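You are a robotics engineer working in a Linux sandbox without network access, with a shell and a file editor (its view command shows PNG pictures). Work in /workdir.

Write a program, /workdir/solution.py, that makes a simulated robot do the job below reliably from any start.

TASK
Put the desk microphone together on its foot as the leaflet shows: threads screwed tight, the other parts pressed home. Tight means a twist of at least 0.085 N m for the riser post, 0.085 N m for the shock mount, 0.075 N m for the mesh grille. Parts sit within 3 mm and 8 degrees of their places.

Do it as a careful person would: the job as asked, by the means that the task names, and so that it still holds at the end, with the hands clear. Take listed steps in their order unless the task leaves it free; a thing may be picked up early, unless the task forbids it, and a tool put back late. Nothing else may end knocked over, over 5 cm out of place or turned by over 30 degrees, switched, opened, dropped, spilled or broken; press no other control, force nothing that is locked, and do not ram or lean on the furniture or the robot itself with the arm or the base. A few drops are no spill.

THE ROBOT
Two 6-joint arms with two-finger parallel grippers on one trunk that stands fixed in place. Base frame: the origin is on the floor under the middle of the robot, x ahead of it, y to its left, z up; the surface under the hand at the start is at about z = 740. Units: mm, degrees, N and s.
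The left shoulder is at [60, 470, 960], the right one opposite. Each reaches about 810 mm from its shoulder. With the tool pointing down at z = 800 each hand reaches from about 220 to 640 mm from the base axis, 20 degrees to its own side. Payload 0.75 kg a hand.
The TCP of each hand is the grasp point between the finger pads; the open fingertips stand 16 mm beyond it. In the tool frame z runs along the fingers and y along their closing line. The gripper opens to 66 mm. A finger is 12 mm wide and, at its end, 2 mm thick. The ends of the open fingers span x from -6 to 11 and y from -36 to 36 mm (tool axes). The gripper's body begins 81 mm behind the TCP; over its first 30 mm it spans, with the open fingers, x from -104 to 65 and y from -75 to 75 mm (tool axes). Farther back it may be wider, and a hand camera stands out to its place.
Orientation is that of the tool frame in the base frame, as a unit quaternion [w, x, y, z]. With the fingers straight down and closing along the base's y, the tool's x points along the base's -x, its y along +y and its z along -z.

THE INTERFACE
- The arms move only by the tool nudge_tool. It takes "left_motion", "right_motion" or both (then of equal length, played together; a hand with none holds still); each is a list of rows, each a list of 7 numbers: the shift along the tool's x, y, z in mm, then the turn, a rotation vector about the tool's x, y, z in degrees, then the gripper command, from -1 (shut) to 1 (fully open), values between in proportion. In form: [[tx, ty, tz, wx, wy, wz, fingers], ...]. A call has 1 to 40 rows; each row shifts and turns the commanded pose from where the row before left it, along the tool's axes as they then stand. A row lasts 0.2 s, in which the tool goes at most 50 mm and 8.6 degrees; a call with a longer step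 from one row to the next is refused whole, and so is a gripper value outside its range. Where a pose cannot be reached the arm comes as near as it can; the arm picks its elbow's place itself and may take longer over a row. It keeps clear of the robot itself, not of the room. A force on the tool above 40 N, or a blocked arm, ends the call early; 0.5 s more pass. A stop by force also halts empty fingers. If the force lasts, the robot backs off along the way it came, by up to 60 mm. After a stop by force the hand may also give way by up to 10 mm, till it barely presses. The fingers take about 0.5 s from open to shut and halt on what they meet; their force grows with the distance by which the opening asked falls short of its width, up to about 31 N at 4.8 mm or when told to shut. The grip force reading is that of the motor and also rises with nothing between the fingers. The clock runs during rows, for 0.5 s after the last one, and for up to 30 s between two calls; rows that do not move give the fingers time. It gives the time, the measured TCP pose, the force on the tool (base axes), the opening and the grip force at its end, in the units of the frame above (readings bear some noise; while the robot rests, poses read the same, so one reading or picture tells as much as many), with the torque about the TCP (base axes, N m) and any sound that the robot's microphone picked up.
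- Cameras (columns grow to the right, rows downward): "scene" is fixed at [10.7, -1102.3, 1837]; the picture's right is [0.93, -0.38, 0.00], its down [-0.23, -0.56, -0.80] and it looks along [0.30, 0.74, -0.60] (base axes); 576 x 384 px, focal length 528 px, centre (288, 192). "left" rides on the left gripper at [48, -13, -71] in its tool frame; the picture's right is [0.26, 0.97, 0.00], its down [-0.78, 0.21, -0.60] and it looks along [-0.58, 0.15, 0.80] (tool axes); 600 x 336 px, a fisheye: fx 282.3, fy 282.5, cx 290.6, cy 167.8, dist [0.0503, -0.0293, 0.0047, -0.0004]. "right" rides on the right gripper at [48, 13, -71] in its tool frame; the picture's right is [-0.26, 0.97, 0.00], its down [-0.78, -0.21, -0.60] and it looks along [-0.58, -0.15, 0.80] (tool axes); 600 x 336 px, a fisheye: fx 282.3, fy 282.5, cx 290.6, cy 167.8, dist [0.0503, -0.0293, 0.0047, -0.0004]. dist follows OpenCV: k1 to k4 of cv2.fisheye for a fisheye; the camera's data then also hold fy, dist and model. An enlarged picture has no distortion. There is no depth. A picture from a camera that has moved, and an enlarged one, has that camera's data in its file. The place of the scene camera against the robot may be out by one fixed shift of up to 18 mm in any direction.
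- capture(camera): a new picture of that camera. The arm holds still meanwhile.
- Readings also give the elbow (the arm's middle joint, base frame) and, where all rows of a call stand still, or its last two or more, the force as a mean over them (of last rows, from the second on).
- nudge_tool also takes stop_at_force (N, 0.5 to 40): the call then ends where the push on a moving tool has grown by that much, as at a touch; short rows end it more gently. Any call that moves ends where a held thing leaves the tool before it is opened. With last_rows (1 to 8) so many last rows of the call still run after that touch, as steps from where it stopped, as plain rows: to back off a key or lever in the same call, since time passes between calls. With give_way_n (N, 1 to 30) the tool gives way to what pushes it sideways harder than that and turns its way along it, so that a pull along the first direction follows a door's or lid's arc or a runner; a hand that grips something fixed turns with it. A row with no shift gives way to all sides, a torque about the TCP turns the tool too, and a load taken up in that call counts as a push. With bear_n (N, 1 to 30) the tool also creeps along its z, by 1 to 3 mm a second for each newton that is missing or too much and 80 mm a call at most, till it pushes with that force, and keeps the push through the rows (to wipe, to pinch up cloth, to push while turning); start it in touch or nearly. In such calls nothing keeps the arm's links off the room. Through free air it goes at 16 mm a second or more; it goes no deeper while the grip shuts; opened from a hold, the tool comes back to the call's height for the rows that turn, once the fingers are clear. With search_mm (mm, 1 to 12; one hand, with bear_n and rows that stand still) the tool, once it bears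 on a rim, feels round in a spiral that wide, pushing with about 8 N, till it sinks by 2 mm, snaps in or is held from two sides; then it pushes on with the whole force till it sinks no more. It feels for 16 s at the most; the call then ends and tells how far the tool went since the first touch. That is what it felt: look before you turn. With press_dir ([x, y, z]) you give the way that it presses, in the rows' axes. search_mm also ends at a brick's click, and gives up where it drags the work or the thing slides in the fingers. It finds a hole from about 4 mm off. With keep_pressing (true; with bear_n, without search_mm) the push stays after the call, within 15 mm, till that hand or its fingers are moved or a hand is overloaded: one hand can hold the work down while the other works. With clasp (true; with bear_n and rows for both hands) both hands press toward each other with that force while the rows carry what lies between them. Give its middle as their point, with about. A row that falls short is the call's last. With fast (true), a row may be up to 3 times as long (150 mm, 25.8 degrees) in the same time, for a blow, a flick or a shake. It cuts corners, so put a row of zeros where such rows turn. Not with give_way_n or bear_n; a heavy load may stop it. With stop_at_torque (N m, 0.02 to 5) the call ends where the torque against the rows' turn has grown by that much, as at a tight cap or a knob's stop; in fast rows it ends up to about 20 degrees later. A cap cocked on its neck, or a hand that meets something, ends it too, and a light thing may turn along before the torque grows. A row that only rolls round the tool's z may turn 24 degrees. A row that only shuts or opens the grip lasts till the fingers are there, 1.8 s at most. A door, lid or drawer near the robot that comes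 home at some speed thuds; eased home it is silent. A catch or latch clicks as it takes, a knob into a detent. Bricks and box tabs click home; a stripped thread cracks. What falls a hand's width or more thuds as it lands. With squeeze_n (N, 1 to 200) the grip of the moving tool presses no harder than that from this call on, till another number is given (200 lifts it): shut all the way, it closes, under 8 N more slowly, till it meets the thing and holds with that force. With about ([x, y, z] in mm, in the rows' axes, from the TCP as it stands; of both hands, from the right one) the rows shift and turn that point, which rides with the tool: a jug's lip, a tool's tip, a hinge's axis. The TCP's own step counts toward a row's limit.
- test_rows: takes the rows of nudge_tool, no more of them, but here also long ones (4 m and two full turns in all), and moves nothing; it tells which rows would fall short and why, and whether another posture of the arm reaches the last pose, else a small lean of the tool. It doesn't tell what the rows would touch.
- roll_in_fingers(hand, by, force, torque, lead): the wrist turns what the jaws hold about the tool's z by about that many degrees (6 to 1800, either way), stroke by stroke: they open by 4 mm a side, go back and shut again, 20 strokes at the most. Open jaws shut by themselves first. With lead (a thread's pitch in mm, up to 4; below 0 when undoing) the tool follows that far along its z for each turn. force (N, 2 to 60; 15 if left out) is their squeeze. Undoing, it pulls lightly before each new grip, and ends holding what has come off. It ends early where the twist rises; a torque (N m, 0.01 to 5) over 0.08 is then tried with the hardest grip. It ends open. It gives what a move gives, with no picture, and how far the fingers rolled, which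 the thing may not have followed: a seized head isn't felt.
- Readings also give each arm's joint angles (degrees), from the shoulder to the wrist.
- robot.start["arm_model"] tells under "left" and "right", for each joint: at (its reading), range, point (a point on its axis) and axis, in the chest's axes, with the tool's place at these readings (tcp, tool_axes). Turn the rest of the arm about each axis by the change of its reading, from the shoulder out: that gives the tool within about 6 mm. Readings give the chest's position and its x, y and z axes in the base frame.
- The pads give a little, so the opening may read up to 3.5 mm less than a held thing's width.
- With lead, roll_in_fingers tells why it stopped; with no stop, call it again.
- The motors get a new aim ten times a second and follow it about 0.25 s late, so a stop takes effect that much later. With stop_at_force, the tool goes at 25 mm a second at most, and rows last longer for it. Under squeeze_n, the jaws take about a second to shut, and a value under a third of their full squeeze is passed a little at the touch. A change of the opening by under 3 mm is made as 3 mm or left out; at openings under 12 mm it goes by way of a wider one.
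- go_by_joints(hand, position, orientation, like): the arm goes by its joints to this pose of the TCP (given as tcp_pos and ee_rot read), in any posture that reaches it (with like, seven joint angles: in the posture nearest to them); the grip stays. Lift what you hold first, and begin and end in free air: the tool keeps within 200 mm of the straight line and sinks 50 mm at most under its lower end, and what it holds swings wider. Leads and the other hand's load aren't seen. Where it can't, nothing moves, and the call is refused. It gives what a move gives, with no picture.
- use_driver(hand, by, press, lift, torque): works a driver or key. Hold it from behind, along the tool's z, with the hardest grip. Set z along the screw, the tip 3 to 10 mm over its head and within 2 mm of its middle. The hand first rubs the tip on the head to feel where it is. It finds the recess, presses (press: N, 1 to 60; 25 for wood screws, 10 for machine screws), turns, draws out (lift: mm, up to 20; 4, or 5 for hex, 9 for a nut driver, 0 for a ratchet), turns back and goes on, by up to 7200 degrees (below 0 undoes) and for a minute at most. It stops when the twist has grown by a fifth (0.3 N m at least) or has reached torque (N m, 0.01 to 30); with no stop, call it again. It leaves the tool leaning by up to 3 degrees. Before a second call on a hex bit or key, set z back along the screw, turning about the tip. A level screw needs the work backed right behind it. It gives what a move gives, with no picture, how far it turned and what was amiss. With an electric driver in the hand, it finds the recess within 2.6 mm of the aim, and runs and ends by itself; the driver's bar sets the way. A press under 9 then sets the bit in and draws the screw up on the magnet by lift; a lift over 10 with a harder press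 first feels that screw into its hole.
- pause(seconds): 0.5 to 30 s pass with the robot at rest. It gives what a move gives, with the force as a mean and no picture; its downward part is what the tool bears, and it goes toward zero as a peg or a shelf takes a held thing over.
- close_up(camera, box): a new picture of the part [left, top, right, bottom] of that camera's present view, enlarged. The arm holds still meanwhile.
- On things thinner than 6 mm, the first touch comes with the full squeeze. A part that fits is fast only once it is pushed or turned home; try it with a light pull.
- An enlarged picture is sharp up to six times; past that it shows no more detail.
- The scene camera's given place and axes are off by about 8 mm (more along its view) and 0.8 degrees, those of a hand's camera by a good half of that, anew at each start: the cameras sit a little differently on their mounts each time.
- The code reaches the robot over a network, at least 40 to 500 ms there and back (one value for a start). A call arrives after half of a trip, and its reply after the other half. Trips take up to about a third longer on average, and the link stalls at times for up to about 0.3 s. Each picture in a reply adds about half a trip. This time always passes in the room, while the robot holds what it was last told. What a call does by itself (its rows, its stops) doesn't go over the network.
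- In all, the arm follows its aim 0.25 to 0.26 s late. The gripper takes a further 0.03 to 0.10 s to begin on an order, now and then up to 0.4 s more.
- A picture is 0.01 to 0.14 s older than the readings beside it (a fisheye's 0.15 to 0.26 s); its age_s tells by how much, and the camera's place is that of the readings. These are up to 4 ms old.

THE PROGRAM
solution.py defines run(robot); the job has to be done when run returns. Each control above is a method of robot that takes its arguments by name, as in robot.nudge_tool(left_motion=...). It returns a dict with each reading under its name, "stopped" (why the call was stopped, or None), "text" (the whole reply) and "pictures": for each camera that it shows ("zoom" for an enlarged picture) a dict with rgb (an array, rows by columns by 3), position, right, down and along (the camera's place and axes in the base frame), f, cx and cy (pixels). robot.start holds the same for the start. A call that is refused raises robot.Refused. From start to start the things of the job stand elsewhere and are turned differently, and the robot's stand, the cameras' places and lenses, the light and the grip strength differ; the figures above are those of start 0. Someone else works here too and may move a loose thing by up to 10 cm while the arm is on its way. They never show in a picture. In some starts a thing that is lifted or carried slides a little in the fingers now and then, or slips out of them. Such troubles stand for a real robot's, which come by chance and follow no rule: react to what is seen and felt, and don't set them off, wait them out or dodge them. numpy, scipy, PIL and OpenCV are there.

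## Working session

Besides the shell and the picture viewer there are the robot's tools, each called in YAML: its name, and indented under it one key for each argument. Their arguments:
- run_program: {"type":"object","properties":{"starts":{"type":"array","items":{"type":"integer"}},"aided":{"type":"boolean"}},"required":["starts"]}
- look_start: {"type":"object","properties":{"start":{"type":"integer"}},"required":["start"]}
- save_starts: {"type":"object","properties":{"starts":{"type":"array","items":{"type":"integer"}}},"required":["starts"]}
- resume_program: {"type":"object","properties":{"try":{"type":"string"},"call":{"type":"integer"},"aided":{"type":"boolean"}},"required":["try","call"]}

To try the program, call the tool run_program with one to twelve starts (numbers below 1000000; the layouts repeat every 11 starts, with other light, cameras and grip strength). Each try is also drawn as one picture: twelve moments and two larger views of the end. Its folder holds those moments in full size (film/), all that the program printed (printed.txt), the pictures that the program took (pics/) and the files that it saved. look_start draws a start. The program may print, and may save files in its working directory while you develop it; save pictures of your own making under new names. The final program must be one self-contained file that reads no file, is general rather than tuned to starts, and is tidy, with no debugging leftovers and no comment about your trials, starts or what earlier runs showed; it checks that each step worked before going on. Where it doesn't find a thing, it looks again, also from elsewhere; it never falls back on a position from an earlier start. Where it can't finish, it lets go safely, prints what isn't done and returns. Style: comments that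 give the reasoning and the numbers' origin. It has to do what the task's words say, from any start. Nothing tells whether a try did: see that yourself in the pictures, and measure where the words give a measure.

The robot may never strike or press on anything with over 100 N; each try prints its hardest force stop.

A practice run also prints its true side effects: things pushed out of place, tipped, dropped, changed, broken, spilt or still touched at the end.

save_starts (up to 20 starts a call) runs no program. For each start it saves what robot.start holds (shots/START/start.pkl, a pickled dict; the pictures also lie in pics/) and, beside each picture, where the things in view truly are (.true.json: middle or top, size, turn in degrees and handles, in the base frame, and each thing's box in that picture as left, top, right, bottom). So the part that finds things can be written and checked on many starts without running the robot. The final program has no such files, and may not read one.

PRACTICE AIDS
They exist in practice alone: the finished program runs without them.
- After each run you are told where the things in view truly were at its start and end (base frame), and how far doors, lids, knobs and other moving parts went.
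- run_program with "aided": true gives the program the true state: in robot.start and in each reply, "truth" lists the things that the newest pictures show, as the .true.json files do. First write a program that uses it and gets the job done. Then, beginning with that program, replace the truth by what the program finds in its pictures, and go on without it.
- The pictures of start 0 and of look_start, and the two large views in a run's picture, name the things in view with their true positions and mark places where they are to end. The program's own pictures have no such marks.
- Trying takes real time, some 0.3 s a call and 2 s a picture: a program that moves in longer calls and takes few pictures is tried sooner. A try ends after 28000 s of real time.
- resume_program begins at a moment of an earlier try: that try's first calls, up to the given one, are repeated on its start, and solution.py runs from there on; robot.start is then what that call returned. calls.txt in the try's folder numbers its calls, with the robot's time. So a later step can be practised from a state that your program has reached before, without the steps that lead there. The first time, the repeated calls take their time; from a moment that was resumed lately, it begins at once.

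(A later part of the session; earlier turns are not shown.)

```bash
cd /workdir; cat src/f_parts.py src/h_plan.py
```

```text
# Brightness, warmth and greenness of a colour in logs. They are taken against the board's colour
# in the same camera, which cancels the light and the camera's cast.
TO_TONES = np.array([[1 / 3, 1 / 3, 1 / 3], [1, 0, -1], [-0.5, 1, -0.5]], np.float32).T
# Their mean and spread for each material, measured in pictures under a dozen different lights.
TONES = {"black": ((-1.3, -0.18, -0.04), (0.5, 0.09, 0.03)), "steel": ((-0.35, -0.12, -0.02), (0.27, 0.08, 0.02)),
         "satin": ((-0.35, 0.3, 0.06), (0.25, 0.11, 0.025)), "gold": ((-0.65, 1.0, 0.33), (0.25, 0.3, 0.1)),
         "white": ((-0.15, -0.03, 0), (0.22, 0.08, 0.02)), "orange": ((-0.55, 0.9, 0.07), (0.25, 0.26, 0.08))}
# The same for the board and the table, in the light and in the shade.
BACKDROP = [((0, 0, 0), (0.08, 0.02, 0.012)), ((-0.25, 0.03, 0.005), (0.2, 0.035, 0.015)),
            ((-0.07, 0.18, 0.03), (0.09, 0.04, 0.012)), ((-0.3, 0.2, 0.035), (0.2, 0.05, 0.015))]

# The parts, measured in close pictures of them from several sides.
STUD = [(4.75, 0, 0, "steel"), (4.75, 10, 0, "steel"), (4, 10.2, 0, "steel"), (4, 12, 1, "steel"), (0, 12, 0, "")]


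def stud(height):
    return [(r, height + h, *rest) for r, h, *rest in STUD]


DISC = 65, 12                      # the foot's radius and thickness
SHAPES = {
    "foot": Shape(
        Lathe((0, 0, 0, "black"), (64, 0, 0, "black"), (65, 1, 0, "black"), (65, 10, 0, "black"), (64.3, 11.3, 0, "black"),
              (62.5, 12, 0, "black"), (0, 12, 0, "")),
        Lathe((0, 11, 0, "black"), (12, 11, 0, "black"), (12, 16, 1, "black"), *stud(16)),
        Box((-10.2, 43.2, 12), (10.2, 56.8, 32), "black"), Box((-6.2, 47.4, 30.7), (6.2, 52.6, 30.8), "black"), step=4),
    "riser": Shape(
        Lathe((0, 12, 0, "black"), (4.9, 12, 0, "black"), (4.9, 0, 1, "steel"), (10, 0, 1, "steel"), (10, 13, 1, "steel"),
              (10, 40, 1, "steel"), *stud(40)), step=2),
    "mount": Shape(
        Lathe((0, 12, 0, "black"), (4.9, 12, 0, "black"), (4.9, 0, 0, "black"), (12, 0, 1, "black"), (12, 14, 0, "black"),
              (22, 14, 1, "black"), (22, 20, 0, "black"), (25, 26, 0, "black"), (29, 26, 1, "black"), (29, 38, 1, "black"), (26, 38, 1, "black"),
              (26, 27, 0, "black"), (22, 27, 0, "black"), (22, 32, 1, "black"), (19.3, 32, 1, "black"), (19.3, 18, 1, "black"), (0, 18, 0, ""))),
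    "body": Shape(
        Lathe((0, 0, 0, "satin"), (17, 0, 1, "satin"), (19, 2, 0, "satin"), (19, 58, 1, "black"), (19, 62, 1, "black"), (16.3, 62, 0, "gold"),
              (16.3, 70, 1, "gold"), (5.7, 70, 1, "black"), (5.7, 60, 0, "black"), (0, 60, 0, ""))),
    "capsule": Shape(
        Lathe((0, 0, 0, "gold"), (5.3, 0, 1, "gold"), (5.3, 10, 0, "white"), (12, 10, 0, "white"), (13, 11, 0, "white"), (13, 27, 0, "white"), (12, 28, 0, "white"),
              (11, 28, 1, "gold"), (11, 31, 1, "gold"), (0, 31, 0, "")), step=2),
    "grille": Shape(
        Lathe((0, 45, 0, "black"), (17, 35, 0, "black"), (17, 0, 1, "steel"), (20, 0, 1, "steel"), (19.8, 10, 1, "steel"), (19.7, 36, 0, "steel"),
              (18.4, 41.8, 0, "steel"), (14.3, 47.6, 0, "steel"), (7.4, 50.7, 0, "steel"), (0, 52, 0, ""))),
    "foam": Shape(
        Lathe((0, 50, 0, "orange"), (19, 40, 0, "orange"), (19, 0, 1, "orange"), (26, 0, 0, "orange"), (27, 2, 0, "orange"), (27, 38, 0, "orange"), (25, 47, 0, "orange"),
              (19, 55, 0, "orange"), (10, 59, 0, "orange"), (0, 60, 0, ""))),
    "filter": Shape(
        Box((-6, -2.3, 0), (6, 2.3, 18), "steel"), Box((-7.4, -6.3, 19), (7.4, 6.3, 53.5), "black", False),
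        Lathe((0, 50, 0, "black"), (3.5, 50, 0, "black"), (3.5, 121, 0, "black"), (0, 121, 0, "")),
        Lathe((0, -2, 0, "black"), (33, -2, 0, "black"), (33, -4, 1, "black"), (38, -4, 1, "black"), (38, 4, 1, "black"), (33, 4, 1, "black"),
              (33, 2, 0, "black"), (0, 2, 0, ""), place=(158 * UP, frame(Y, UP))), step=4),
}
TELLING = {"foot": ["black"], "foam": ["orange"], "filter": ["black"], "mount": ["black"], "body": ["satin", "gold"],
           "capsule": ["gold"], "grille": ["steel"], "riser": ["steel"]}      # large parts first: they may hide or mimic small ones

# How the parts go on, in the leaflet's order: where each comes to sit in the foot's frame, and how
# far above that it first meets what takes it. Measured on the parts and on the finished microphone.
Joint = collections.namedtuple("Joint", "seat entry")
JOINTS = {"riser": Joint(18 * UP, 10), "mount": Joint(58 * UP, 11), "body": Joint(74.5 * UP, 14),
          "capsule": Joint(135.5 * UP, 10), "grille": Joint(137.3 * UP, 8), "foam": Joint(137.3 * UP, 45),
          "filter": Joint(np.array([0, 50, 15.3]), 16.7)}
# The threads go three turns of 1.6 mm. They are turned with a squeeze (N) under which the pads slip at
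# about 0.2 N m: twice what is asked, and no more, whatever the torque reading says.
PITCH = 1.6
THREADS = {"riser": 200, "mount": 11, "grille": 15}


def stack_of(names):
    """The foot with these parts on it, as one shape."""
    return Shape(*SHAPES["foot"].pieces, *(piece.moved(JOINTS[name].seat) for name in names for piece in SHAPES[name].pieces))
# ---------------------------------------------------------------------------------------------
# Room to move, and grasps
# ---------------------------------------------------------------------------------------------

# The hand behind the fingers as balls (x, y, z, radius) in the tool frame, from side views of it:
# the rail, the wrist, and the block on its back. The camera's ball is added for each hand.
HAND_BALLS = np.array([(x, y, -94, 15) for x in (-12, 16) for y in range(-62, 63, 31)]
                      + [(0, 0, -130, 36), (0, 0, -165, 36), (0, 0, -200, 38), (-50, 0, -118, 20), (-88, 0, -116, 33)], float)
# What stands on the board, in its frame: two pegs and a ring, and the pop filter's two rests.
FIXTURES = [Box((x - a, y - b, 0), (x + a, y + b, h), "wood")
            for x, y, a, b, h in [(-55, 112, 4, 4, 8), (-40, 185, 4, 4, 8), (25, 105, 10, 10, 13), (78, -57, 12, 10, 10), (78, -185, 12, 10, 13)]]
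# The robot's platform ends at x = 175 and z = 835; the robot guards it by its uncorrected readings.
PLATFORM = Box((-400, -900, 0), (190, 900, 848), "black")
LEAFLET = BOARD_HALF[0] + 45       # it leans back from about this far behind the board's middle
PAD = np.array([3.0, 0, 0])        # the pads' middle line lies beside the TCP
APPROACH = 60.0                    # how far back along the tool a grasp or a release begins and ends

# Threads need the hand straight above them, which it can be only within 600 mm of its shoulder.
# So the foot is slid to this place, where both hands can be; no loose part may lie near it.
HOME = np.array([300.0, 0, TABLE_Z])
ELBOW_ROOM = 105.0

# Where each part is held: the point on it, its width there, the fingers' opening on the way, and
# the sides from which they may come. The first one is the hold in which the part is fitted.
Hold = collections.namedtuple("Hold", "point width opening sides")
ROUND = range(0, 360, 10)
HOLDS = {"foot": [Hold([0, 50, 24], 20.4, 36, (90, 270)), Hold([0, 50, 24], 13.6, 30, (0, 180))],
         "riser": [Hold(27 * UP, 20, 36, ROUND)],
         "mount": [Hold(32 * UP, 58, OPEN, ROUND)],
         "body": [Hold(45 * UP, 38, 54, ROUND)] + [Hold(h * UP, 38, 48, ROUND) for h in (35, 50, 20)],
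         "capsule": [Hold(20 * UP, 26, 42, ROUND)],
         "grille": [Hold(25 * UP, 40, 56, ROUND), Hold(25 * UP, 40, 50, ROUND)],
         "foam": [Hold(32 * UP, 54, OPEN, ROUND)],
         "filter": [Hold(38 * UP, 14.8, 30, (90, 270))] + [Hold(h * UP, 7, 20, ROUND) for h in (100, 75)]}
Plan = collections.namedtuple("Plan", "cost arm pose q hold")


class Bench:
    """What stands where, and how much room that leaves."""

    def __init__(self, board):
        self.board = board
        self.shapes, self.poses = dict(SHAPES), {}
        self.stack = []                    # the parts on the foot, home or not; they count as one shape with it

    def restack(self, names):
        self.stack, self.shapes["foot"] = names, stack_of(names)

    def seat(self, name):
        return compose(self.poses["foot"], (JOINTS[name].seat, np.eye(3)))

    def on_board(self, points):
        return (points - self.board[0]) @ self.board[1]

    def ground(self, points):
        return np.where(np.all(np.abs(self.on_board(points)[..., :2]) < BOARD_HALF, -1), BOARD_Z, TABLE_Z)

    def middle(self, name):
        return self.poses[name][0] + self.poses[name][1] @ self.shapes[name].middle

    def bed(self, points, name):
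        """The height of what a part would lie on at some points: one that fell may be on the foot."""
        if name == "foot" or "foot" not in self.poses:
            return self.ground(points)
        p = self.poses["foot"][0]
        return np.where(norm((points - p)[..., :2]) < DISC[0], p[2] + DISC[1], self.ground(points))

    def covered(self, view, but, nearer_than=np.inf, disc=True):
        """The pixels of a view that the other parts take up, with or without the foot's flat disc."""
        mask = np.zeros_like(view.hidden)
        for name, pose in self.poses.items():
            if but not in [name] + self.stack * (name == "foot") and norm(self.middle(name) - view.pose[0]) < nearer_than:
                mask |= view.cover(self.shapes[name].lumps[name == "foot" and not disc:], pose)
        return cv2.dilate(mask, np.ones((7, 7))) > 0

    def clutter(self, points, but=()):
        """How far points are from the nearest thing other than the table and the board."""
        local = self.on_board(points)
        found = [PLATFORM.distance(points), np.maximum(LEAFLET - local[:, 0], points[:, 2] - 1020)]
        found += [fixture.distance(local) for fixture in FIXTURES]
        for name, (p, R) in self.poses.items():
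            if name not in but and norm(points - self.middle(name)).min() < self.shapes[name].radius + 130:
                found.append(self.shapes[name].distance((points - p) @ R))
        return np.min(found, 0)

    def room(self, arm, q, opening, held=None, but=()):
        """The least gap round the fingers and what they hold, and round the rest of the arm, which is
        modelled more coarsely and has to keep 6 mm more."""
        (p, R), joints, _ = arm.chain(q)
        small = np.reshape(fingers(opening), (-1, 3))
        if held:
            small = np.vstack([small, SHAPES[held[0]].hull @ held[1][1].T + held[1][0]])
        balls = np.vstack([HAND_BALLS, [54, 15 * arm.sign, -79, 14]])
        points = np.vstack([np.vstack([small, balls[:, :3]]) @ R.T + p, spaced(joints[2], joints[3], 50)])
        radii = np.r_[np.zeros(len(small)), balls[:, 3] + 6, np.full(6, 46.0)]
        return (np.minimum(self.clutter(points, but), points[:, 2] - self.ground(points)) - radii).min()

    def route(self, arm, goal):
        """Postures that lead to a goal with 25 mm of room (failing that, less), or near its ends as much
        as they have. Where the direct way is blocked, the arm is raised, or first drawn clear as well."""
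        room = functools.cache(lambda q: self.room(arm, np.array(q), max(arm.width, arm.opening), arm.held))

        @functools.cache
        def free(a, b, wanted):
            least = min(room(a) - 2, room(b) - 2, wanted)
            return least > min(room(tuple(arm.q)), room(tuple(goal)), wanted) - 4 and all(
                room(tuple(q)) > least for q in np.linspace(a, b, 25)[1:-1])

        def ways_out(q):
            pose = arm.forward(q)
            inward = np.clip(420 - pose[0][0], -50, 50) * X      # between the robot's platform and the leaflet
            drawn = [arm.posture(end) for end in (backed(pose, 70), shifted(pose, 70 * UP), shifted(pose, 70 * UP + inward))]
            for rank, first in enumerate([[q]] + [[q, other] for other in drawn if other is not None]):
                for lift in (0, 10, 22, 40):
                    yield lift + 30 * rank, first + [first[-1] - lift * np.eye(6)[1]] * (lift > 0)

        ways = sorted(itertools.product(ways_out(arm.q), ways_out(goal)), key=lambda way: way[0][0] + way[1][0])
        for wanted, ((_, out), (_, back)) in itertools.product((25, 12, 2), ways):
            stops = [tuple(q) for q in out + back[::-1]]
            if all(free(a, b, wanted) for a, b in zip(stops, stops[1:])):
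                return stops
        raise Trouble(f"there is no free way for the {arm.side} arm")

    def travel(self, arm, goal):
        """Follows the route at up to 30 mm and 7 degrees a row, slower at both ends."""
        stops = self.route(arm, goal)
        fine = np.vstack([np.linspace(a, b, 20) for a, b in zip(stops, stops[1:])])
        poses = [arm.forward(q) for q in fine]
        steps = [max(norm(b[0] - a[0]) / 30, norm(turn_of(a[1].T @ b[1])) / 7) for a, b in zip(poses, poses[1:])]
        way = np.r_[0, np.maximum(steps, np.abs(np.diff(fine, axis=0)).max(1) / 9).cumsum()]
        speeds = np.r_[0.3, 0.6, np.ones(int(way[-1])), 0.6, 0.3]
        marks = speeds.cumsum() / speeds.sum() * way[-1]
        arm.follow(np.stack([np.interp(marks, way, joint) for joint in fine.T], 1), rest=2)

    def in_the_way(self, point, radius):
        """Whether a thing there crowds the foot at its home, or blocks its way to it."""
        apart = norm((np.linspace(self.poses["foot"][0], HOME, 30) - point)[:, :2])
        return apart[-1] < ELBOW_ROOM + radius or apart.argmin() > 0 and apart.min() < SHAPES["foot"].radius + radius + 10


def awkwardness(q):
    """A cost of a posture: a stretched elbow and a straight or twisted wrist make it less exact."""
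    return max(0, 40 - q[2]) / 12 + max(0, 30 - q[4]) / 8 + (q[3] / 90) ** 2 + (q[5] / 170) ** 4 + (q[5] / 200) ** 2


def backed(pose, by):
    """The pose drawn back along its own z."""
    return shifted(pose, -by * pose[1][:, 2])


def hold_pose(point, slant, side, flip, depth):
    """The tool's pose in a part's frame. The tool comes slanted from the part's top toward one of
    its sides; the point lies between the pads at a depth beyond the TCP."""
    R = about_z(side) @ about_y(slant) @ TOOL_DOWN @ about_z(180 * flip)
    return point - R @ (PAD + depth * UP), R


def grasps(bench, arms, name, slants, holds, chance):
    """Ways to take a part where it lies, the best first. Chance shuffles ways that are about as good."""
    found = []
    for arm, (rank, hold), slant, flip in itertools.product(arms, enumerate(holds), slants, (0, 1)):
        for side in hold.sides:
            pose = compose(bench.poses[name], hold_pose(hold.point, slant, side, flip, 12))
            q = arm.posture(pose, spare=8) if pose[1][2, 2] < -0.45 else None
            if q is not None:
                # A closing line that isn't level makes one finger touch first and roll the part.
                cost = awkwardness(q) + 6 * abs(pose[1][2, 1]) + 2 * (1 + pose[1][2, 2]) + rank + chance()
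                found.append((cost, arm, hold, slant, side, flip))
    # Where nothing else will do, a fingertip may just brush the table.
    for least, (cost, arm, hold, *angles) in itertools.product((0.5, -1.5), sorted(found, key=lambda item: item[0])):
        for depth in (4, 6, 8, 10, 12):
            pose = compose(bench.poses[name], hold_pose(hold.point, *angles, depth))
            q = arm.posture(pose, spare=8)
            if q is None or bench.room(arm, q, hold.opening) < least:
                continue
            back, up = (arm.line(end, step=12, start=q) for end in (backed(pose, APPROACH), shifted(pose, 40 * UP)))
            if back and up and all(bench.room(arm, other, hold.opening) > least for other in back):
                yield Plan(cost, arm, pose, q, hold)
                break


def free_spots(bench, arm, name, chance):
    """Flat places on the board or the table with room round them, the best for this arm first."""
    spots = np.array([[x, y, 0.0] for x in range(260, 560, 15) for y in range(-330, 331, 15)])
    spots[:, 2] = bench.ground(spots)
    to_edge = np.abs(Box([*-BOARD_HALF, -999], [*BOARD_HALF, 999], "").distance(bench.on_board(spots)))
    room = bench.clutter(spots + 8 * UP, but=[name])
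    reach = norm((spots - arm.shoulder)[:, :2])
    cost = np.abs(reach - 420) / 100 + np.maximum(0, 130 - room) / 25 + np.maximum(0, 330 - spots[:, 0]) / 40
    cost += [chance() for _ in spots]
    found = []
    for i in np.argsort(cost):
        if (room[i] > 50 and to_edge[i] > 35 and abs(reach[i] - 410) < 130 and not bench.in_the_way(spots[i], 55)
                and all(norm(spots[i] - other) > 55 for other in found)):
            found.append(spots[i])
    return found[:5]


def standing(spots):
    return [(rank / 2, (spot, about_z(yaw))) for rank, spot in enumerate(spots) for yaw in range(0, 360, 10)]


def lying(bench, arm, name, held, spots):
    """Poses of a held part on its side, the better the easier it then is to take it so that it can be
    stood up: slanted from its top, with the block on the hand's back toward that top."""
    shape, point = SHAPES[name], HOLDS[name][0].point
    below = held[1][2] * ([1, 1, 0] if shape.round else Y)      # the tool as upright as may be; the hoop flat
    flat = frame(X, UP) @ frame(UP, -below).T
    low = ((shape.hull - point) @ flat.T)[:, 2].min()
    found = []
    for (rank, spot), yaw in itertools.product(enumerate(spots), range(0, 360, 15)):
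        R = about_z(yaw) @ flat
        pose = spot - low * UP - R @ point, R
        q = arm.posture((spot - low * UP, about_z(yaw) @ about_y(33) @ TOOL_DOWN), spare=20)
        points = shape.hull @ R.T + pose[0]
        if q is not None and np.all(bench.ground(points) == spot[2]) and bench.clutter(points, but=[name]).min() > 20:
            # Fingers on the filter's thin stem reach below it; it is then let go a little above the table.
            found += [(rank / 2 + awkwardness(q) + gap, shifted(pose, gap * UP)) for gap in ((0,) if shape.round else (0, 4, 8, 12))]
    return found


def placings(bench, arm, name, held, hold, poses):
    """Ways to put a held part into one of some poses, each with a cost of its own; the best first."""
    found = []
    for cost, pose in poses:
        pose = compose(pose, inverse(held))
        q = arm.posture(pose, spare=8)
        if q is not None:
            found.append(Plan(cost + awkwardness(q), arm, pose, q, hold))
    for plan in sorted(found, key=lambda plan: plan.cost):
        if bench.room(arm, plan.q, hold.opening, but=[name]) > 0.5:
            paths = [arm.line(end, start=plan.q) for end in (shifted(plan.pose, 40 * UP), backed(plan.pose, APPROACH))]
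            if all(paths) and all(bench.room(arm, q, hold.opening, but=[name]) > 0.5 for q in paths[0] + paths[1]):
                yield plan


def slides(bench, plan, spin):
    """Joint paths that slide the foot toward its home in a grasp while turning it by all or some of
    a spin, as far as the arm can follow; each with how much of the work it gets done."""
    p, R = start = bench.poses["foot"]
    grip = compose(inverse(start), plan.pose)
    lean = turn_of(swing(R[:, 2], UP))
    rim = around(SHAPES["foot"].radius, 0, np.linspace(0, 2 * np.pi, 36))
    for degrees in (spin, spin / 2, 0):
        work = norm(HOME - p) / 12 + abs(degrees) / 5      # in rows of 12 mm or 5 degrees
        poses = []
        for k in np.arange(1, int(work) + 3) / (int(work) + 2):
            at = p + k * (HOME - p)
            at[2] = TABLE_Z + (BOARD_Z - TABLE_Z) * np.sqrt(np.mean(bench.ground(at + rim) == BOARD_Z))      # over the edge
            poses.append(compose((at, about_z(k * degrees) @ turn(min(1, 3 * k) * lean) @ R), grip))
        path = plan.arm.along(poses, plan.q)
        while path and not plan.arm.line(backed(plan.arm.forward(path[-1]), APPROACH), start=path[-1]):
            path.pop()
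        if path:
            yield work * len(path) / len(poses), path


def viewpoints(bench, arm, at, distance, slope, chance):
    """Postures from which the hand's camera sees a point, with the way it looks; the best first.
    Slope is how far from straight down it should look."""
    sight = arm.mount[1] @ unit([0, -0.3, 1])      # toward the picture's top, clear of the fingers
    found = []
    for tilt, side, roll in itertools.product((15, 35, 50, 62), range(0, 360, 20), (-60, 0, 60)):
        look = about_z(side) @ about_y(tilt) @ -UP
        R = about_z(bearing(at - arm.shoulder) + roll) @ TOOL_DOWN
        R = swing(R @ sight, look) @ R
        q = arm.posture((at - look * distance - R @ arm.mount[0], R), spare=8)
        if q is not None:
            found.append((awkwardness(q) + abs(tilt - slope) / 25 + np.abs(q - arm.q).max() / 150 + chance(), q, look))
    for _, q, look in sorted(found, key=lambda item: item[0]):
        if bench.room(arm, q, arm.width, arm.held) > 20:
            yield q, look
```

```bash
cd /workdir; cat src/i_eyes.py src/g_search.py
```

```text
# ---------------------------------------------------------------------------------------------
# Looking
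# ---------------------------------------------------------------------------------------------

LIKE_ENOUGH = 0.5                  # a part scores 0.6 and more in a close search where it is
# Edges support 0.3 and more of a right fit. A wrong one gets about 0.12, but up to 0.24 where a search chose it.
SUPPORTED, CONVINCING = 0.22, 0.27
# Spots on the board's plane (y toward the arm's own side) whose views cover the table within reach.
OVERVIEW = [(-200, 280), (-200, 70), (-60, 70), (60, 70), (50, 280), (-70, 300)]


class Eyes:
    """Finds the parts with the hands' cameras. One arm works at a time; the other stays parked."""

    def __init__(self, robot):
        self.robot = robot
        self.arms = [Arm(robot, "left"), Arm(robot, "right")]
        self.bench = None
        self.dice = np.random.default_rng(0)
        self.setbacks = 0

    def chance(self):
        """A random cost, so that what has failed is not tried in just the same way again."""
        return self.dice.random() * min(self.setbacks, 3) / 2

    def use(self, arm):
        if arm is not self.arm:
            self.bench.travel(self.arm, PARKED)
            self.arm = arm

    def nearest_arm(self, point):
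        return min(self.arms, key=lambda arm: norm(point - arm.shoulder))

    def set_up(self):
        """Finds the board, calibrates both arms on it, and finds all parts."""
        picture = self.robot.start["pictures"]["scene"]
        board = find_board(View(picture, camera_pose(picture)))
        for arm in self.arms:
            arm.jump(PARKED)
        if board is None:
            picture = self.robot.capture(camera="scene")["pictures"]["scene"]
            board = find_board(View(picture, camera_pose(picture)))
        if board is None:
            raise Trouble("the board is not to be seen")
        boards, taken = zip(*(self.calibrated(arm, board) for arm in self.arms))
        self.bench = Bench(join_arms(self.arms, boards))
        for arm, views in zip(self.arms, taken):
            for view in views:
                view.pose = compose(arm.forward(view.reading + arm.offset), arm.mount)
            arm.tone = board_tone(views, self.bench.board)
        say("board", self.bench.board[0], [(a.offset, a.shift) for a in self.arms])  #D
        views = self.overview() + taken[0] + taken[1]
        for name in TELLING:
            found = search(self.bench, name, views)
            if not found:
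                raise Trouble(f"the {name} is not to be seen")
            self.bench.poses[name], score = found[0]
            say("found", name, round(score, 2), self.bench.middle(name), self.bench.poses[name][1][:, 2], truth(self, name))  #D

    def calibrated(self, arm, board):
        """Takes pictures of the grid till seven of them agree on the arm's errors."""
        views, found = [], board
        for aside in (0, 25, -25):
            for q in list(survey_postures(arm, shifted(found, aside * Y))):
                arm.jump(q)
                arm.wait()
                views.append(arm.look())
            arm.jump(PARKED)
            found, agreeing = calibrate(arm, views, found)
            say("calibrated", arm.side, len(views), agreeing)  #D
            if agreeing >= 7:
                return found, views
        raise Trouble(f"the {arm.side} arm can't be calibrated on the board")

    def overview(self):
        views = []
        for arm in sorted(self.arms, key=lambda arm: arm is not self.arm):
            self.use(arm)
            for x, y in OVERVIEW:
                at = self.bench.board[0] + self.bench.board[1] @ [x, -arm.sign * y, 0]
                views += self.views(None, at, 320, 220, count=1)
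        return views

    def look(self, name, at, radius):
        """A picture of a part, in which what may hide it is marked."""
        arm = self.arm
        view = arm.look(at, radius)
        view.distance = norm(at - view.pose[0])
        if name == "grille":
            view.merge_holes()
        if name:
            view.hidden |= self.bench.covered(view, but=name, nearer_than=view.distance - 20, disc=False)
        if arm.held and arm.held[0] != name:
            view.hidden |= cv2.dilate(view.cover(SHAPES[arm.held[0]].lumps, compose(arm.pose, arm.held[1])), np.ones((25, 25)))
        return view

    def views(self, name, at, distance, radius, count=2, slope=32):
        """Pictures of a place from directions that differ by 45 degrees or, failing that, by 20."""
        views, looks = [], []
        for apart in (45, 20):
            for q, look in viewpoints(self.bench, self.arm, at, distance, slope, self.chance):
                if all(angle_between(look, other) > apart for other in looks):
                    self.bench.travel(self.arm, q)
                    looks.append(look)
                    views.append(self.look(name, at, radius))
                    if len(views) == count:
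                        return views
        return views

    def measured(self, name):
        """Measures a thing from close by where it is thought to be; tells whether it is there."""
        bench = self.bench
        radius = min(bench.shapes[name].radius, 110)
        at = bench.poses[name][0] + 25 * UP if name == "foot" else bench.middle(name)
        self.use(self.nearest_arm(at))
        pose, score, support = measure(bench, name, self.views(name, at, 135 + radius, radius + 25))
        say("study", name, round(score, 2), round(support, 2), *(pose and (pose[0], pose[1][:, 2], round(bearing(pose[1][:, 1]))) or ()), truth(self, name))  #D
        if score < LIKE_ENOUGH or support < CONVINCING:
            return False
        points = bench.shapes[name].hull @ pose[1].T + pose[0]
        sunk = 0 if name == "foot" else (bench.bed(points, name) - points[:, 2]).max()
        bench.poses[name] = shifted(pose, np.clip(sunk, 0, 3) * UP)      # the arm's error, which is no reason to refuse a grasp
        return True

    def study(self, name):
        """Measures a thing on the table. If it has gone, it is looked for round that place, on the foot, and everywhere."""
        bench = self.bench
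        if self.measured(name):
            return
        last, middle, foot = bench.poses[name], bench.middle(name), bench.poses["foot"][0]
        on_foot = [(foot, DISC[0] + 10)] * int(name != "foot" and norm((middle - foot)[:2]) < 180)
        for near, within in [(middle, 160)] + on_foot + [(middle, np.inf)]:
            self.use(self.nearest_arm(near))
            views = self.views(None, near, 300, min(220, 1.5 * within), count=3) if within < np.inf else self.overview()
            tried = []
            for bench.poses[name], score in search(bench, name, views, near, within):
                if len(tried) < 2 and all(norm(bench.middle(name) - other) > 30 for other in tried):
                    say("  searched", name, within, round(score, 2), bench.middle(name), truth(self, name))  #D
                    tried.append(bench.middle(name))
                    if self.measured(name):
                        return
            bench.poses[name] = last
        raise Trouble(f"the {name} is not to be found")

    def confirm(self, name, views, doubt=(4, 4, 1.5, 1, 1, 3)):
        """Fits a thing anew where it was last seen."""
        old = self.bench.middle(name)
        pose, support = fit_pose(self.bench.shapes[name], self.bench.poses[name], views, doubt)
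        say("  confirm", name, round(support, 2), pose[0] + pose[1] @ self.bench.shapes[name].middle - old, pose[1][:, 2])  #D
        if support < SUPPORTED:
            raise Trouble(f"the {name} is not where it was")
        self.bench.poses[name] = pose

    def look_in_hand(self, point):
        """Measures how the held part lies in the fingers, and tells whether that worked. The pads fix
        it across them; along them it may have slid, or swung about their closing line."""
        arm = self.arm
        name, (p, R) = arm.held
        shape, middle = SHAPES[name], p + R @ point
        view = self.look(name, arm.pose[0] + arm.pose[1] @ (p + R @ point * 0.7), min(shape.radius + 10, 50))

        def fit(x, z, swung):
            axes = about_y(swung) @ R
            guess = compose(arm.pose, (middle + [x, 0, z] - axes @ point, axes))
            pose, support = fit_pose(shape, guess, [view], (3, 0.7, 3, 1.5, 7, 1.5), arm.pose[1], (4, 3, 2, 1.5, 1, 1))
            return support + 0.03 * (x == z == swung == 0), compose(inverse(arm.pose), pose)

        fits = [fit(*start) for start in [(0, 0, 0), (5, 0, 0), (-5, 0, 0), (0, 6, 0), (0, -6, 0), (0, 0, 12), (0, 0, -12)]]
        if max(support for support, _ in fits) < 0.45:
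            fits += [fit(*start) for start in itertools.product((-7, 0, 7), (-7, 3, 12), (-26, -12, 0, 12, 26))]
        support, held = max(fits, key=lambda item: item[0])
        say("  in hand", name, [round(float(f[0]), 2) for f in fits[:7]] + [round(float(support), 2)], held[0] + held[1] @ point, held[1][:, 2], "was", middle, R[:, 2], arm.width)  #D
        if support > SUPPORTED:
            arm.held = name, held
        return support > SUPPORTED
# ---------------------------------------------------------------------------------------------
# Searching pictures for a part whose place is unknown, or known only roughly
# ---------------------------------------------------------------------------------------------

FARTHEST = BOARD_HALF[0] + 10      # behind the board stands the leaflet, whose drawings mimic the parts
SPREADS = (3.0, 1.3)               # mm by which edges are smeared for the rough and the fine search


def board_tone(views, board):
    grid = board[0] + np.array([[x, y, 0] for x in range(-120, 121, 8) for y in range(-240, 241, 8)]) @ board[1].T
    pixels = [(view, view.project(grid)) for view in views]
    return np.median(np.vstack([view.sample(view.log, at[view.free(at)]) for view, at in pixels]), 0) @ TO_TONES


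class Clues:
    """A view at half its size, as how much each pixel looks like each material and like an edge."""

    def __init__(self, view):
        self.view = view
        tones = view.log @ TO_TONES - view.arm.tone.astype(np.float32)
        small = cv2.pyrDown(tones)
        odds = lambda mean, spread: np.exp(-0.5 * (((small - np.float32(mean)) / np.float32(spread)) ** 2).sum(-1)) / np.prod(spread)
        other = 3 + 2 * sum(odds(*tone) for tone in BACKDROP)      # 3: the odds of any odd colour
        self.colour = np.stack([1 - other / (other + odds(*tone)) for tone in TONES.values()], -1).astype(np.float16)

        def slope(blur):
            """The gradient with its angle doubled, so that both signs of an edge are the same."""
            smooth = cv2.GaussianBlur(tones * np.float32([1, 1.2, 1.4]), (0, 0), blur)
            squared = ((cv2.Sobel(smooth, -1, 1, 0) + 1j * cv2.Sobel(smooth, -1, 0, 1)) ** 2).sum(-1) / 64
            return squared, np.sqrt(np.abs(squared))

        squared, fine = slope(1.2)
        sharp = np.maximum(fine - 1.2 * slope(3.5)[1], 0) ** 2      # a shadow's rim is as steep at both blurs
        edge = squared / (fine ** 2 + 1e-9) * sharp / (sharp + 0.012 ** 2)
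        edge = cv2.pyrDown(np.dstack([edge.real, edge.imag]))
        scale = view.f / 2 / max(view.distance, 120)
        self.edges = [np.clip(cv2.GaussianBlur(edge, (0, 0), s * scale) * np.hypot(1, 1.4 * s * scale), -1, 1).astype(np.float16)
                      for s in SPREADS]
        self.usable = view.hidden[::2, ::2] == 0
        self.usable[[0, -1]] = self.usable[:, [0, -1]] = False

    def telling(self, name):
        """How much each pixel has one of a part's telling colours."""
        return self.colour[..., [material in TELLING[name] for material in TONES]].max(-1).astype(np.float32)

    def free_of(self, bench, name, near, within):
        """The pixels that tell of a part: what other parts cover, or hide, speaks neither for it nor against it.
        The foot's disc shines like steel, so it counts as free only for a part sought right there."""
        by_foot = near is not None and norm((near - bench.poses["foot"][0])[:2]) + within < DISC[0] + 35
        return self.usable & ~bench.covered(self.view, but=name, disc=not by_foot or "black" in TELLING[name])[::2, ::2]

    def index(self, pixels):
        u, v = np.moveaxis(np.clip(pixels / 2 + 0.5, 0, np.array(self.usable.shape[::-1]) - 1).astype(np.int32), -1, 0)
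        return v, u


def likeness(shape, middles, axes, clues, usable, level):
    """How well many poses of a shape, given by its middle and axes, explain the views: the share
    of its lines that lie on edges plus the share of its surface that has its colour."""
    sums, weights = np.zeros((2, len(middles))), np.full((2, len(middles)), 0.3)      # little seen, little believed
    for clue, free in zip(clues, usable):
        view = clue.view
        sight = view.pose[0] - middles
        near = np.flatnonzero(view.shows(view.project(middles), -20) & (norm(sight) < 480))
        if not len(near):
            continue
        R, points, materials = shape.aspects(axes[near], unit(sight[near]))
        pixels = view.project(points @ R.transpose(0, 2, 1) + middles[near, None])
        lines, ends, faces = np.split(pixels, 3, 1)
        along = (ends - lines) @ [1, 1j]
        along = along ** 2 / (np.abs(along) ** 2 + 1e-9)
        lines, faces = clue.index(lines), clue.index(faces)
        edge = clue.edges[level][lines]
        found = -edge[..., 0] * along.real - edge[..., 1] * along.imag, clue.colour[(*faces, materials)]
        closeness = np.minimum(1, 250 / norm(sight[near])) ** 2
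        for k, seen in enumerate((free[lines], free[faces])):
            sums[k, near] += closeness * (found[k] * seen).mean(1)
            weights[k, near] += closeness * seen.mean(1)
    return (sums / weights).T @ [1, 0.6]


def resting_axes(name):
    """The ways a part may come to rest on a flat top."""
    tilts = {"foot": (0,), "filter": (90,), "mount": (0, 57, 180)}.get(name, (0, 90, 180))
    return np.array([about_z(yaw) @ turn([tilt, 0, 0]) for tilt in tilts
                     for yaw in (range(0, 360, 15) if tilt % 180 or name == "foot" else [0])])


def search(bench, name, views, near=None, within=0.0):
    """The likeliest poses of a part, anywhere or within some distance of a point, each with its score; the best first."""
    shape = bench.shapes[name]
    clues = [view.clues for view in views]
    usable = [clue.free_of(bench, name, near, within) for clue in clues]
    pitch = 4 if 0 < within < 30 else 6
    spots = np.array([[x, y, 0.0] for x in range(200, 760, pitch) for y in range(-460, 461, pitch)])
    spots = spots[(bench.on_board(spots)[:, 0] < FARTHEST) & (True if near is None else norm((spots - near)[:, :2]) < within)]
    spots[:, 2] = bench.bed(spots, name)
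    # Only places that show one of the part's telling colours are worth trying.
    votes, counts = np.zeros(len(spots)), np.full(len(spots), 0.5)
    for clue, free in zip(clues, usable):
        at = clue.index(clue.view.project(spots + 15 * UP))
        seen = free[at] & (norm(spots - clue.view.pose[0]) < 480)
        votes += seen * cv2.blur(clue.telling(name), (7, 7))[at]
        counts += seen
    promise = votes / counts
    spots = spots[np.argsort(-promise)[:700 if name in ("foot", "filter") else 350]]
    axes = resting_axes(name)
    hull = shape.hull - shape.middle
    middles = (spots[:, None] - (axes[:, 2] @ hull.T).min(1)[:, None] * UP).reshape(-1, 3)
    axes = np.tile(axes, (len(spots), 1, 1))
    scores = np.concatenate([likeness(shape, middles[i:i + 2000], axes[i:i + 2000], clues, usable, 0)
                             for i in range(0, len(axes), 2000)] or [[]])
    chance = np.random.default_rng(0)

    def shaken(middle, R):
        """Shakes a pose into place, which also finds a part that leans on an edge."""
        for size in np.geomspace(4, 0.6, 9):
            steps = chance.normal(size=(2, 90, 3)) * size * (np.arange(90) > 0)[:, None]
            tried = middle + steps[0], Rotation.from_rotvec(1.4 * steps[1] / shape.radius).as_matrix() @ R
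            points = tried[0][:, None] + hull @ tried[1].transpose(0, 2, 1)
            gap = (points[..., 2] - bench.bed(points, name)).min(1)
            afloat = np.maximum(0, gap - (12 if name == "filter" else 2))      # the filter has its rests
            astray = afloat + np.maximum(0, -2 - gap) + np.maximum(0, bench.on_board(tried[0])[:, 0] - FARTHEST)
            score = likeness(shape, *tried, clues, usable, int(size < 1.8)) - 0.02 * astray
            middle, R = (each[score.argmax()] for each in tried)
        return score.max(), middle, R

    found = []
    for _ in range(min(8, len(scores))):
        best = scores.argmax()
        found.append(shaken(middles[best], axes[best]))
        scores[(norm(middles - middles[best]) < 12) & (norm(axes - axes[best]).max(1) < 0.7)] = -1
    return [((middle - R @ shape.middle, R), score) for score, middle, R in sorted(found, key=lambda item: -item[0])]


def measure(bench, name, views):
    """The exact pose of a part in close views of where it should be, its score, and its edges' support."""
    shape = bench.shapes[name]
    found = search(bench, name, views, bench.middle(name), 20)
    if not found:
        return None, 0.0, 0.0
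    best, score = found[0]
    if name == "foot":
        pose, _ = fit_pose(shape, best, views, (5, 5, 3, 5, 5, 1))
        pose, support = fit_pose(shape, find_socket(shape, pose, views), views, (2, 2, 2, 2, 2, 2))
        return pose, score, support
    # A part looks much the same end for end, or slid along itself, so it is also tried so.
    guesses, lines = [], []
    for (p, R), other in found:
        if other > score - 0.15 and all(abs(R[:, 2] @ line) < 0.94 for line in lines):
            lines.append(R[:, 2])
            for flip, slid in itertools.product((0, 180), (0, -6, 6, -12, 12)):
                axes = R @ about_y(flip)
                guesses.append((p + R @ (shape.middle + slid * UP) - axes @ shape.middle, axes))
    clues = [view.clues for view in views]
    usable = [clue.free_of(bench, name, bench.middle(name), 20) for clue in clues]
    # What shows the part's colour close round it should lie within its outline.
    coloured = []
    for clue, free in zip(clues, usable):
        near = np.zeros(free.shape, np.uint8)
        centre = clue.view.project(best[0] + best[1] @ shape.middle) / 2
        cv2.circle(near, centre.astype(int), int((shape.radius + 12) * clue.view.f / 2 / clue.view.distance), 1, -1)
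        coloured.append(clue.telling(name) * free * near)

    def merit(fit):
        (p, R), support = fit
        within = sum((colour * clue.view.cover(shape.lumps, (p, R))[::2, ::2]).sum() for clue, colour in zip(clues, coloured))
        like = likeness(shape, (p + R @ shape.middle)[None], R[None], clues, usable, 1)[0]
        DBG.append((support, like, within / (sum(colour.sum() for colour in coloured) + 1), (p, R)))  #D
        return support + 0.8 * like + within / (sum(colour.sum() for colour in coloured) + 1)

    DBG.clear()  #D
    pose, support = max((fit_pose(shape, guess, views, (5, 5, 3, 5, 5, 8)) for guess in guesses), key=merit)
    return pose, score, support


DBG = []  #D
def find_socket(shape, pose, views):
    """Turns the foot's pose about its axis till two marks match: the socket's dark slot, and the
    maker's name in white across from it. The socket itself is black on black, and hardly shows."""
    row = lambda half, ys, z: np.array([[x, y, z] for y in ys for x in np.linspace(-half, half, 9)])
    name, slot = row(13, (-45, -43, -41), 12), row(4.5, (49, 50, 51), 31)
    marks = [(1, name, row(13, (-52, -53, -54), 12), row(13, (-32, -33, -34), 12)),
             (-1, slot, row(8, (44, 44.5, 45), 32), row(8, (55, 55.5, 56), 32))]
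    turns = np.array([about_z(yaw) for yaw in range(0, 360, 2)])
    stem = Shape(*(piece for piece in shape.pieces if isinstance(piece, Lathe)))
    scores = np.zeros(len(turns))
    for view, (sign, *patches) in itertools.product(views, marks):
        points = np.einsum("tij,pnj->ptni", turns, np.array(patches))
        pixels = view.project(points @ pose[1].T + pose[0])
        shows = view.free(pixels) & stem.seen(points.reshape(-1, 3), (view.pose[0] - pose[0]) @ pose[1]).reshape(pixels.shape[:-1])
        tones = sign * view.sample(view.blurred(2).mean(-1), pixels)
        contrast = ((tones[0] - tones[1:].max(0)) * shows.all(0)).mean(-1)
        scores += np.clip(contrast, -0.1, 0.6)
    return pose[0], pose[1] @ turns[scores.argmax()]
```

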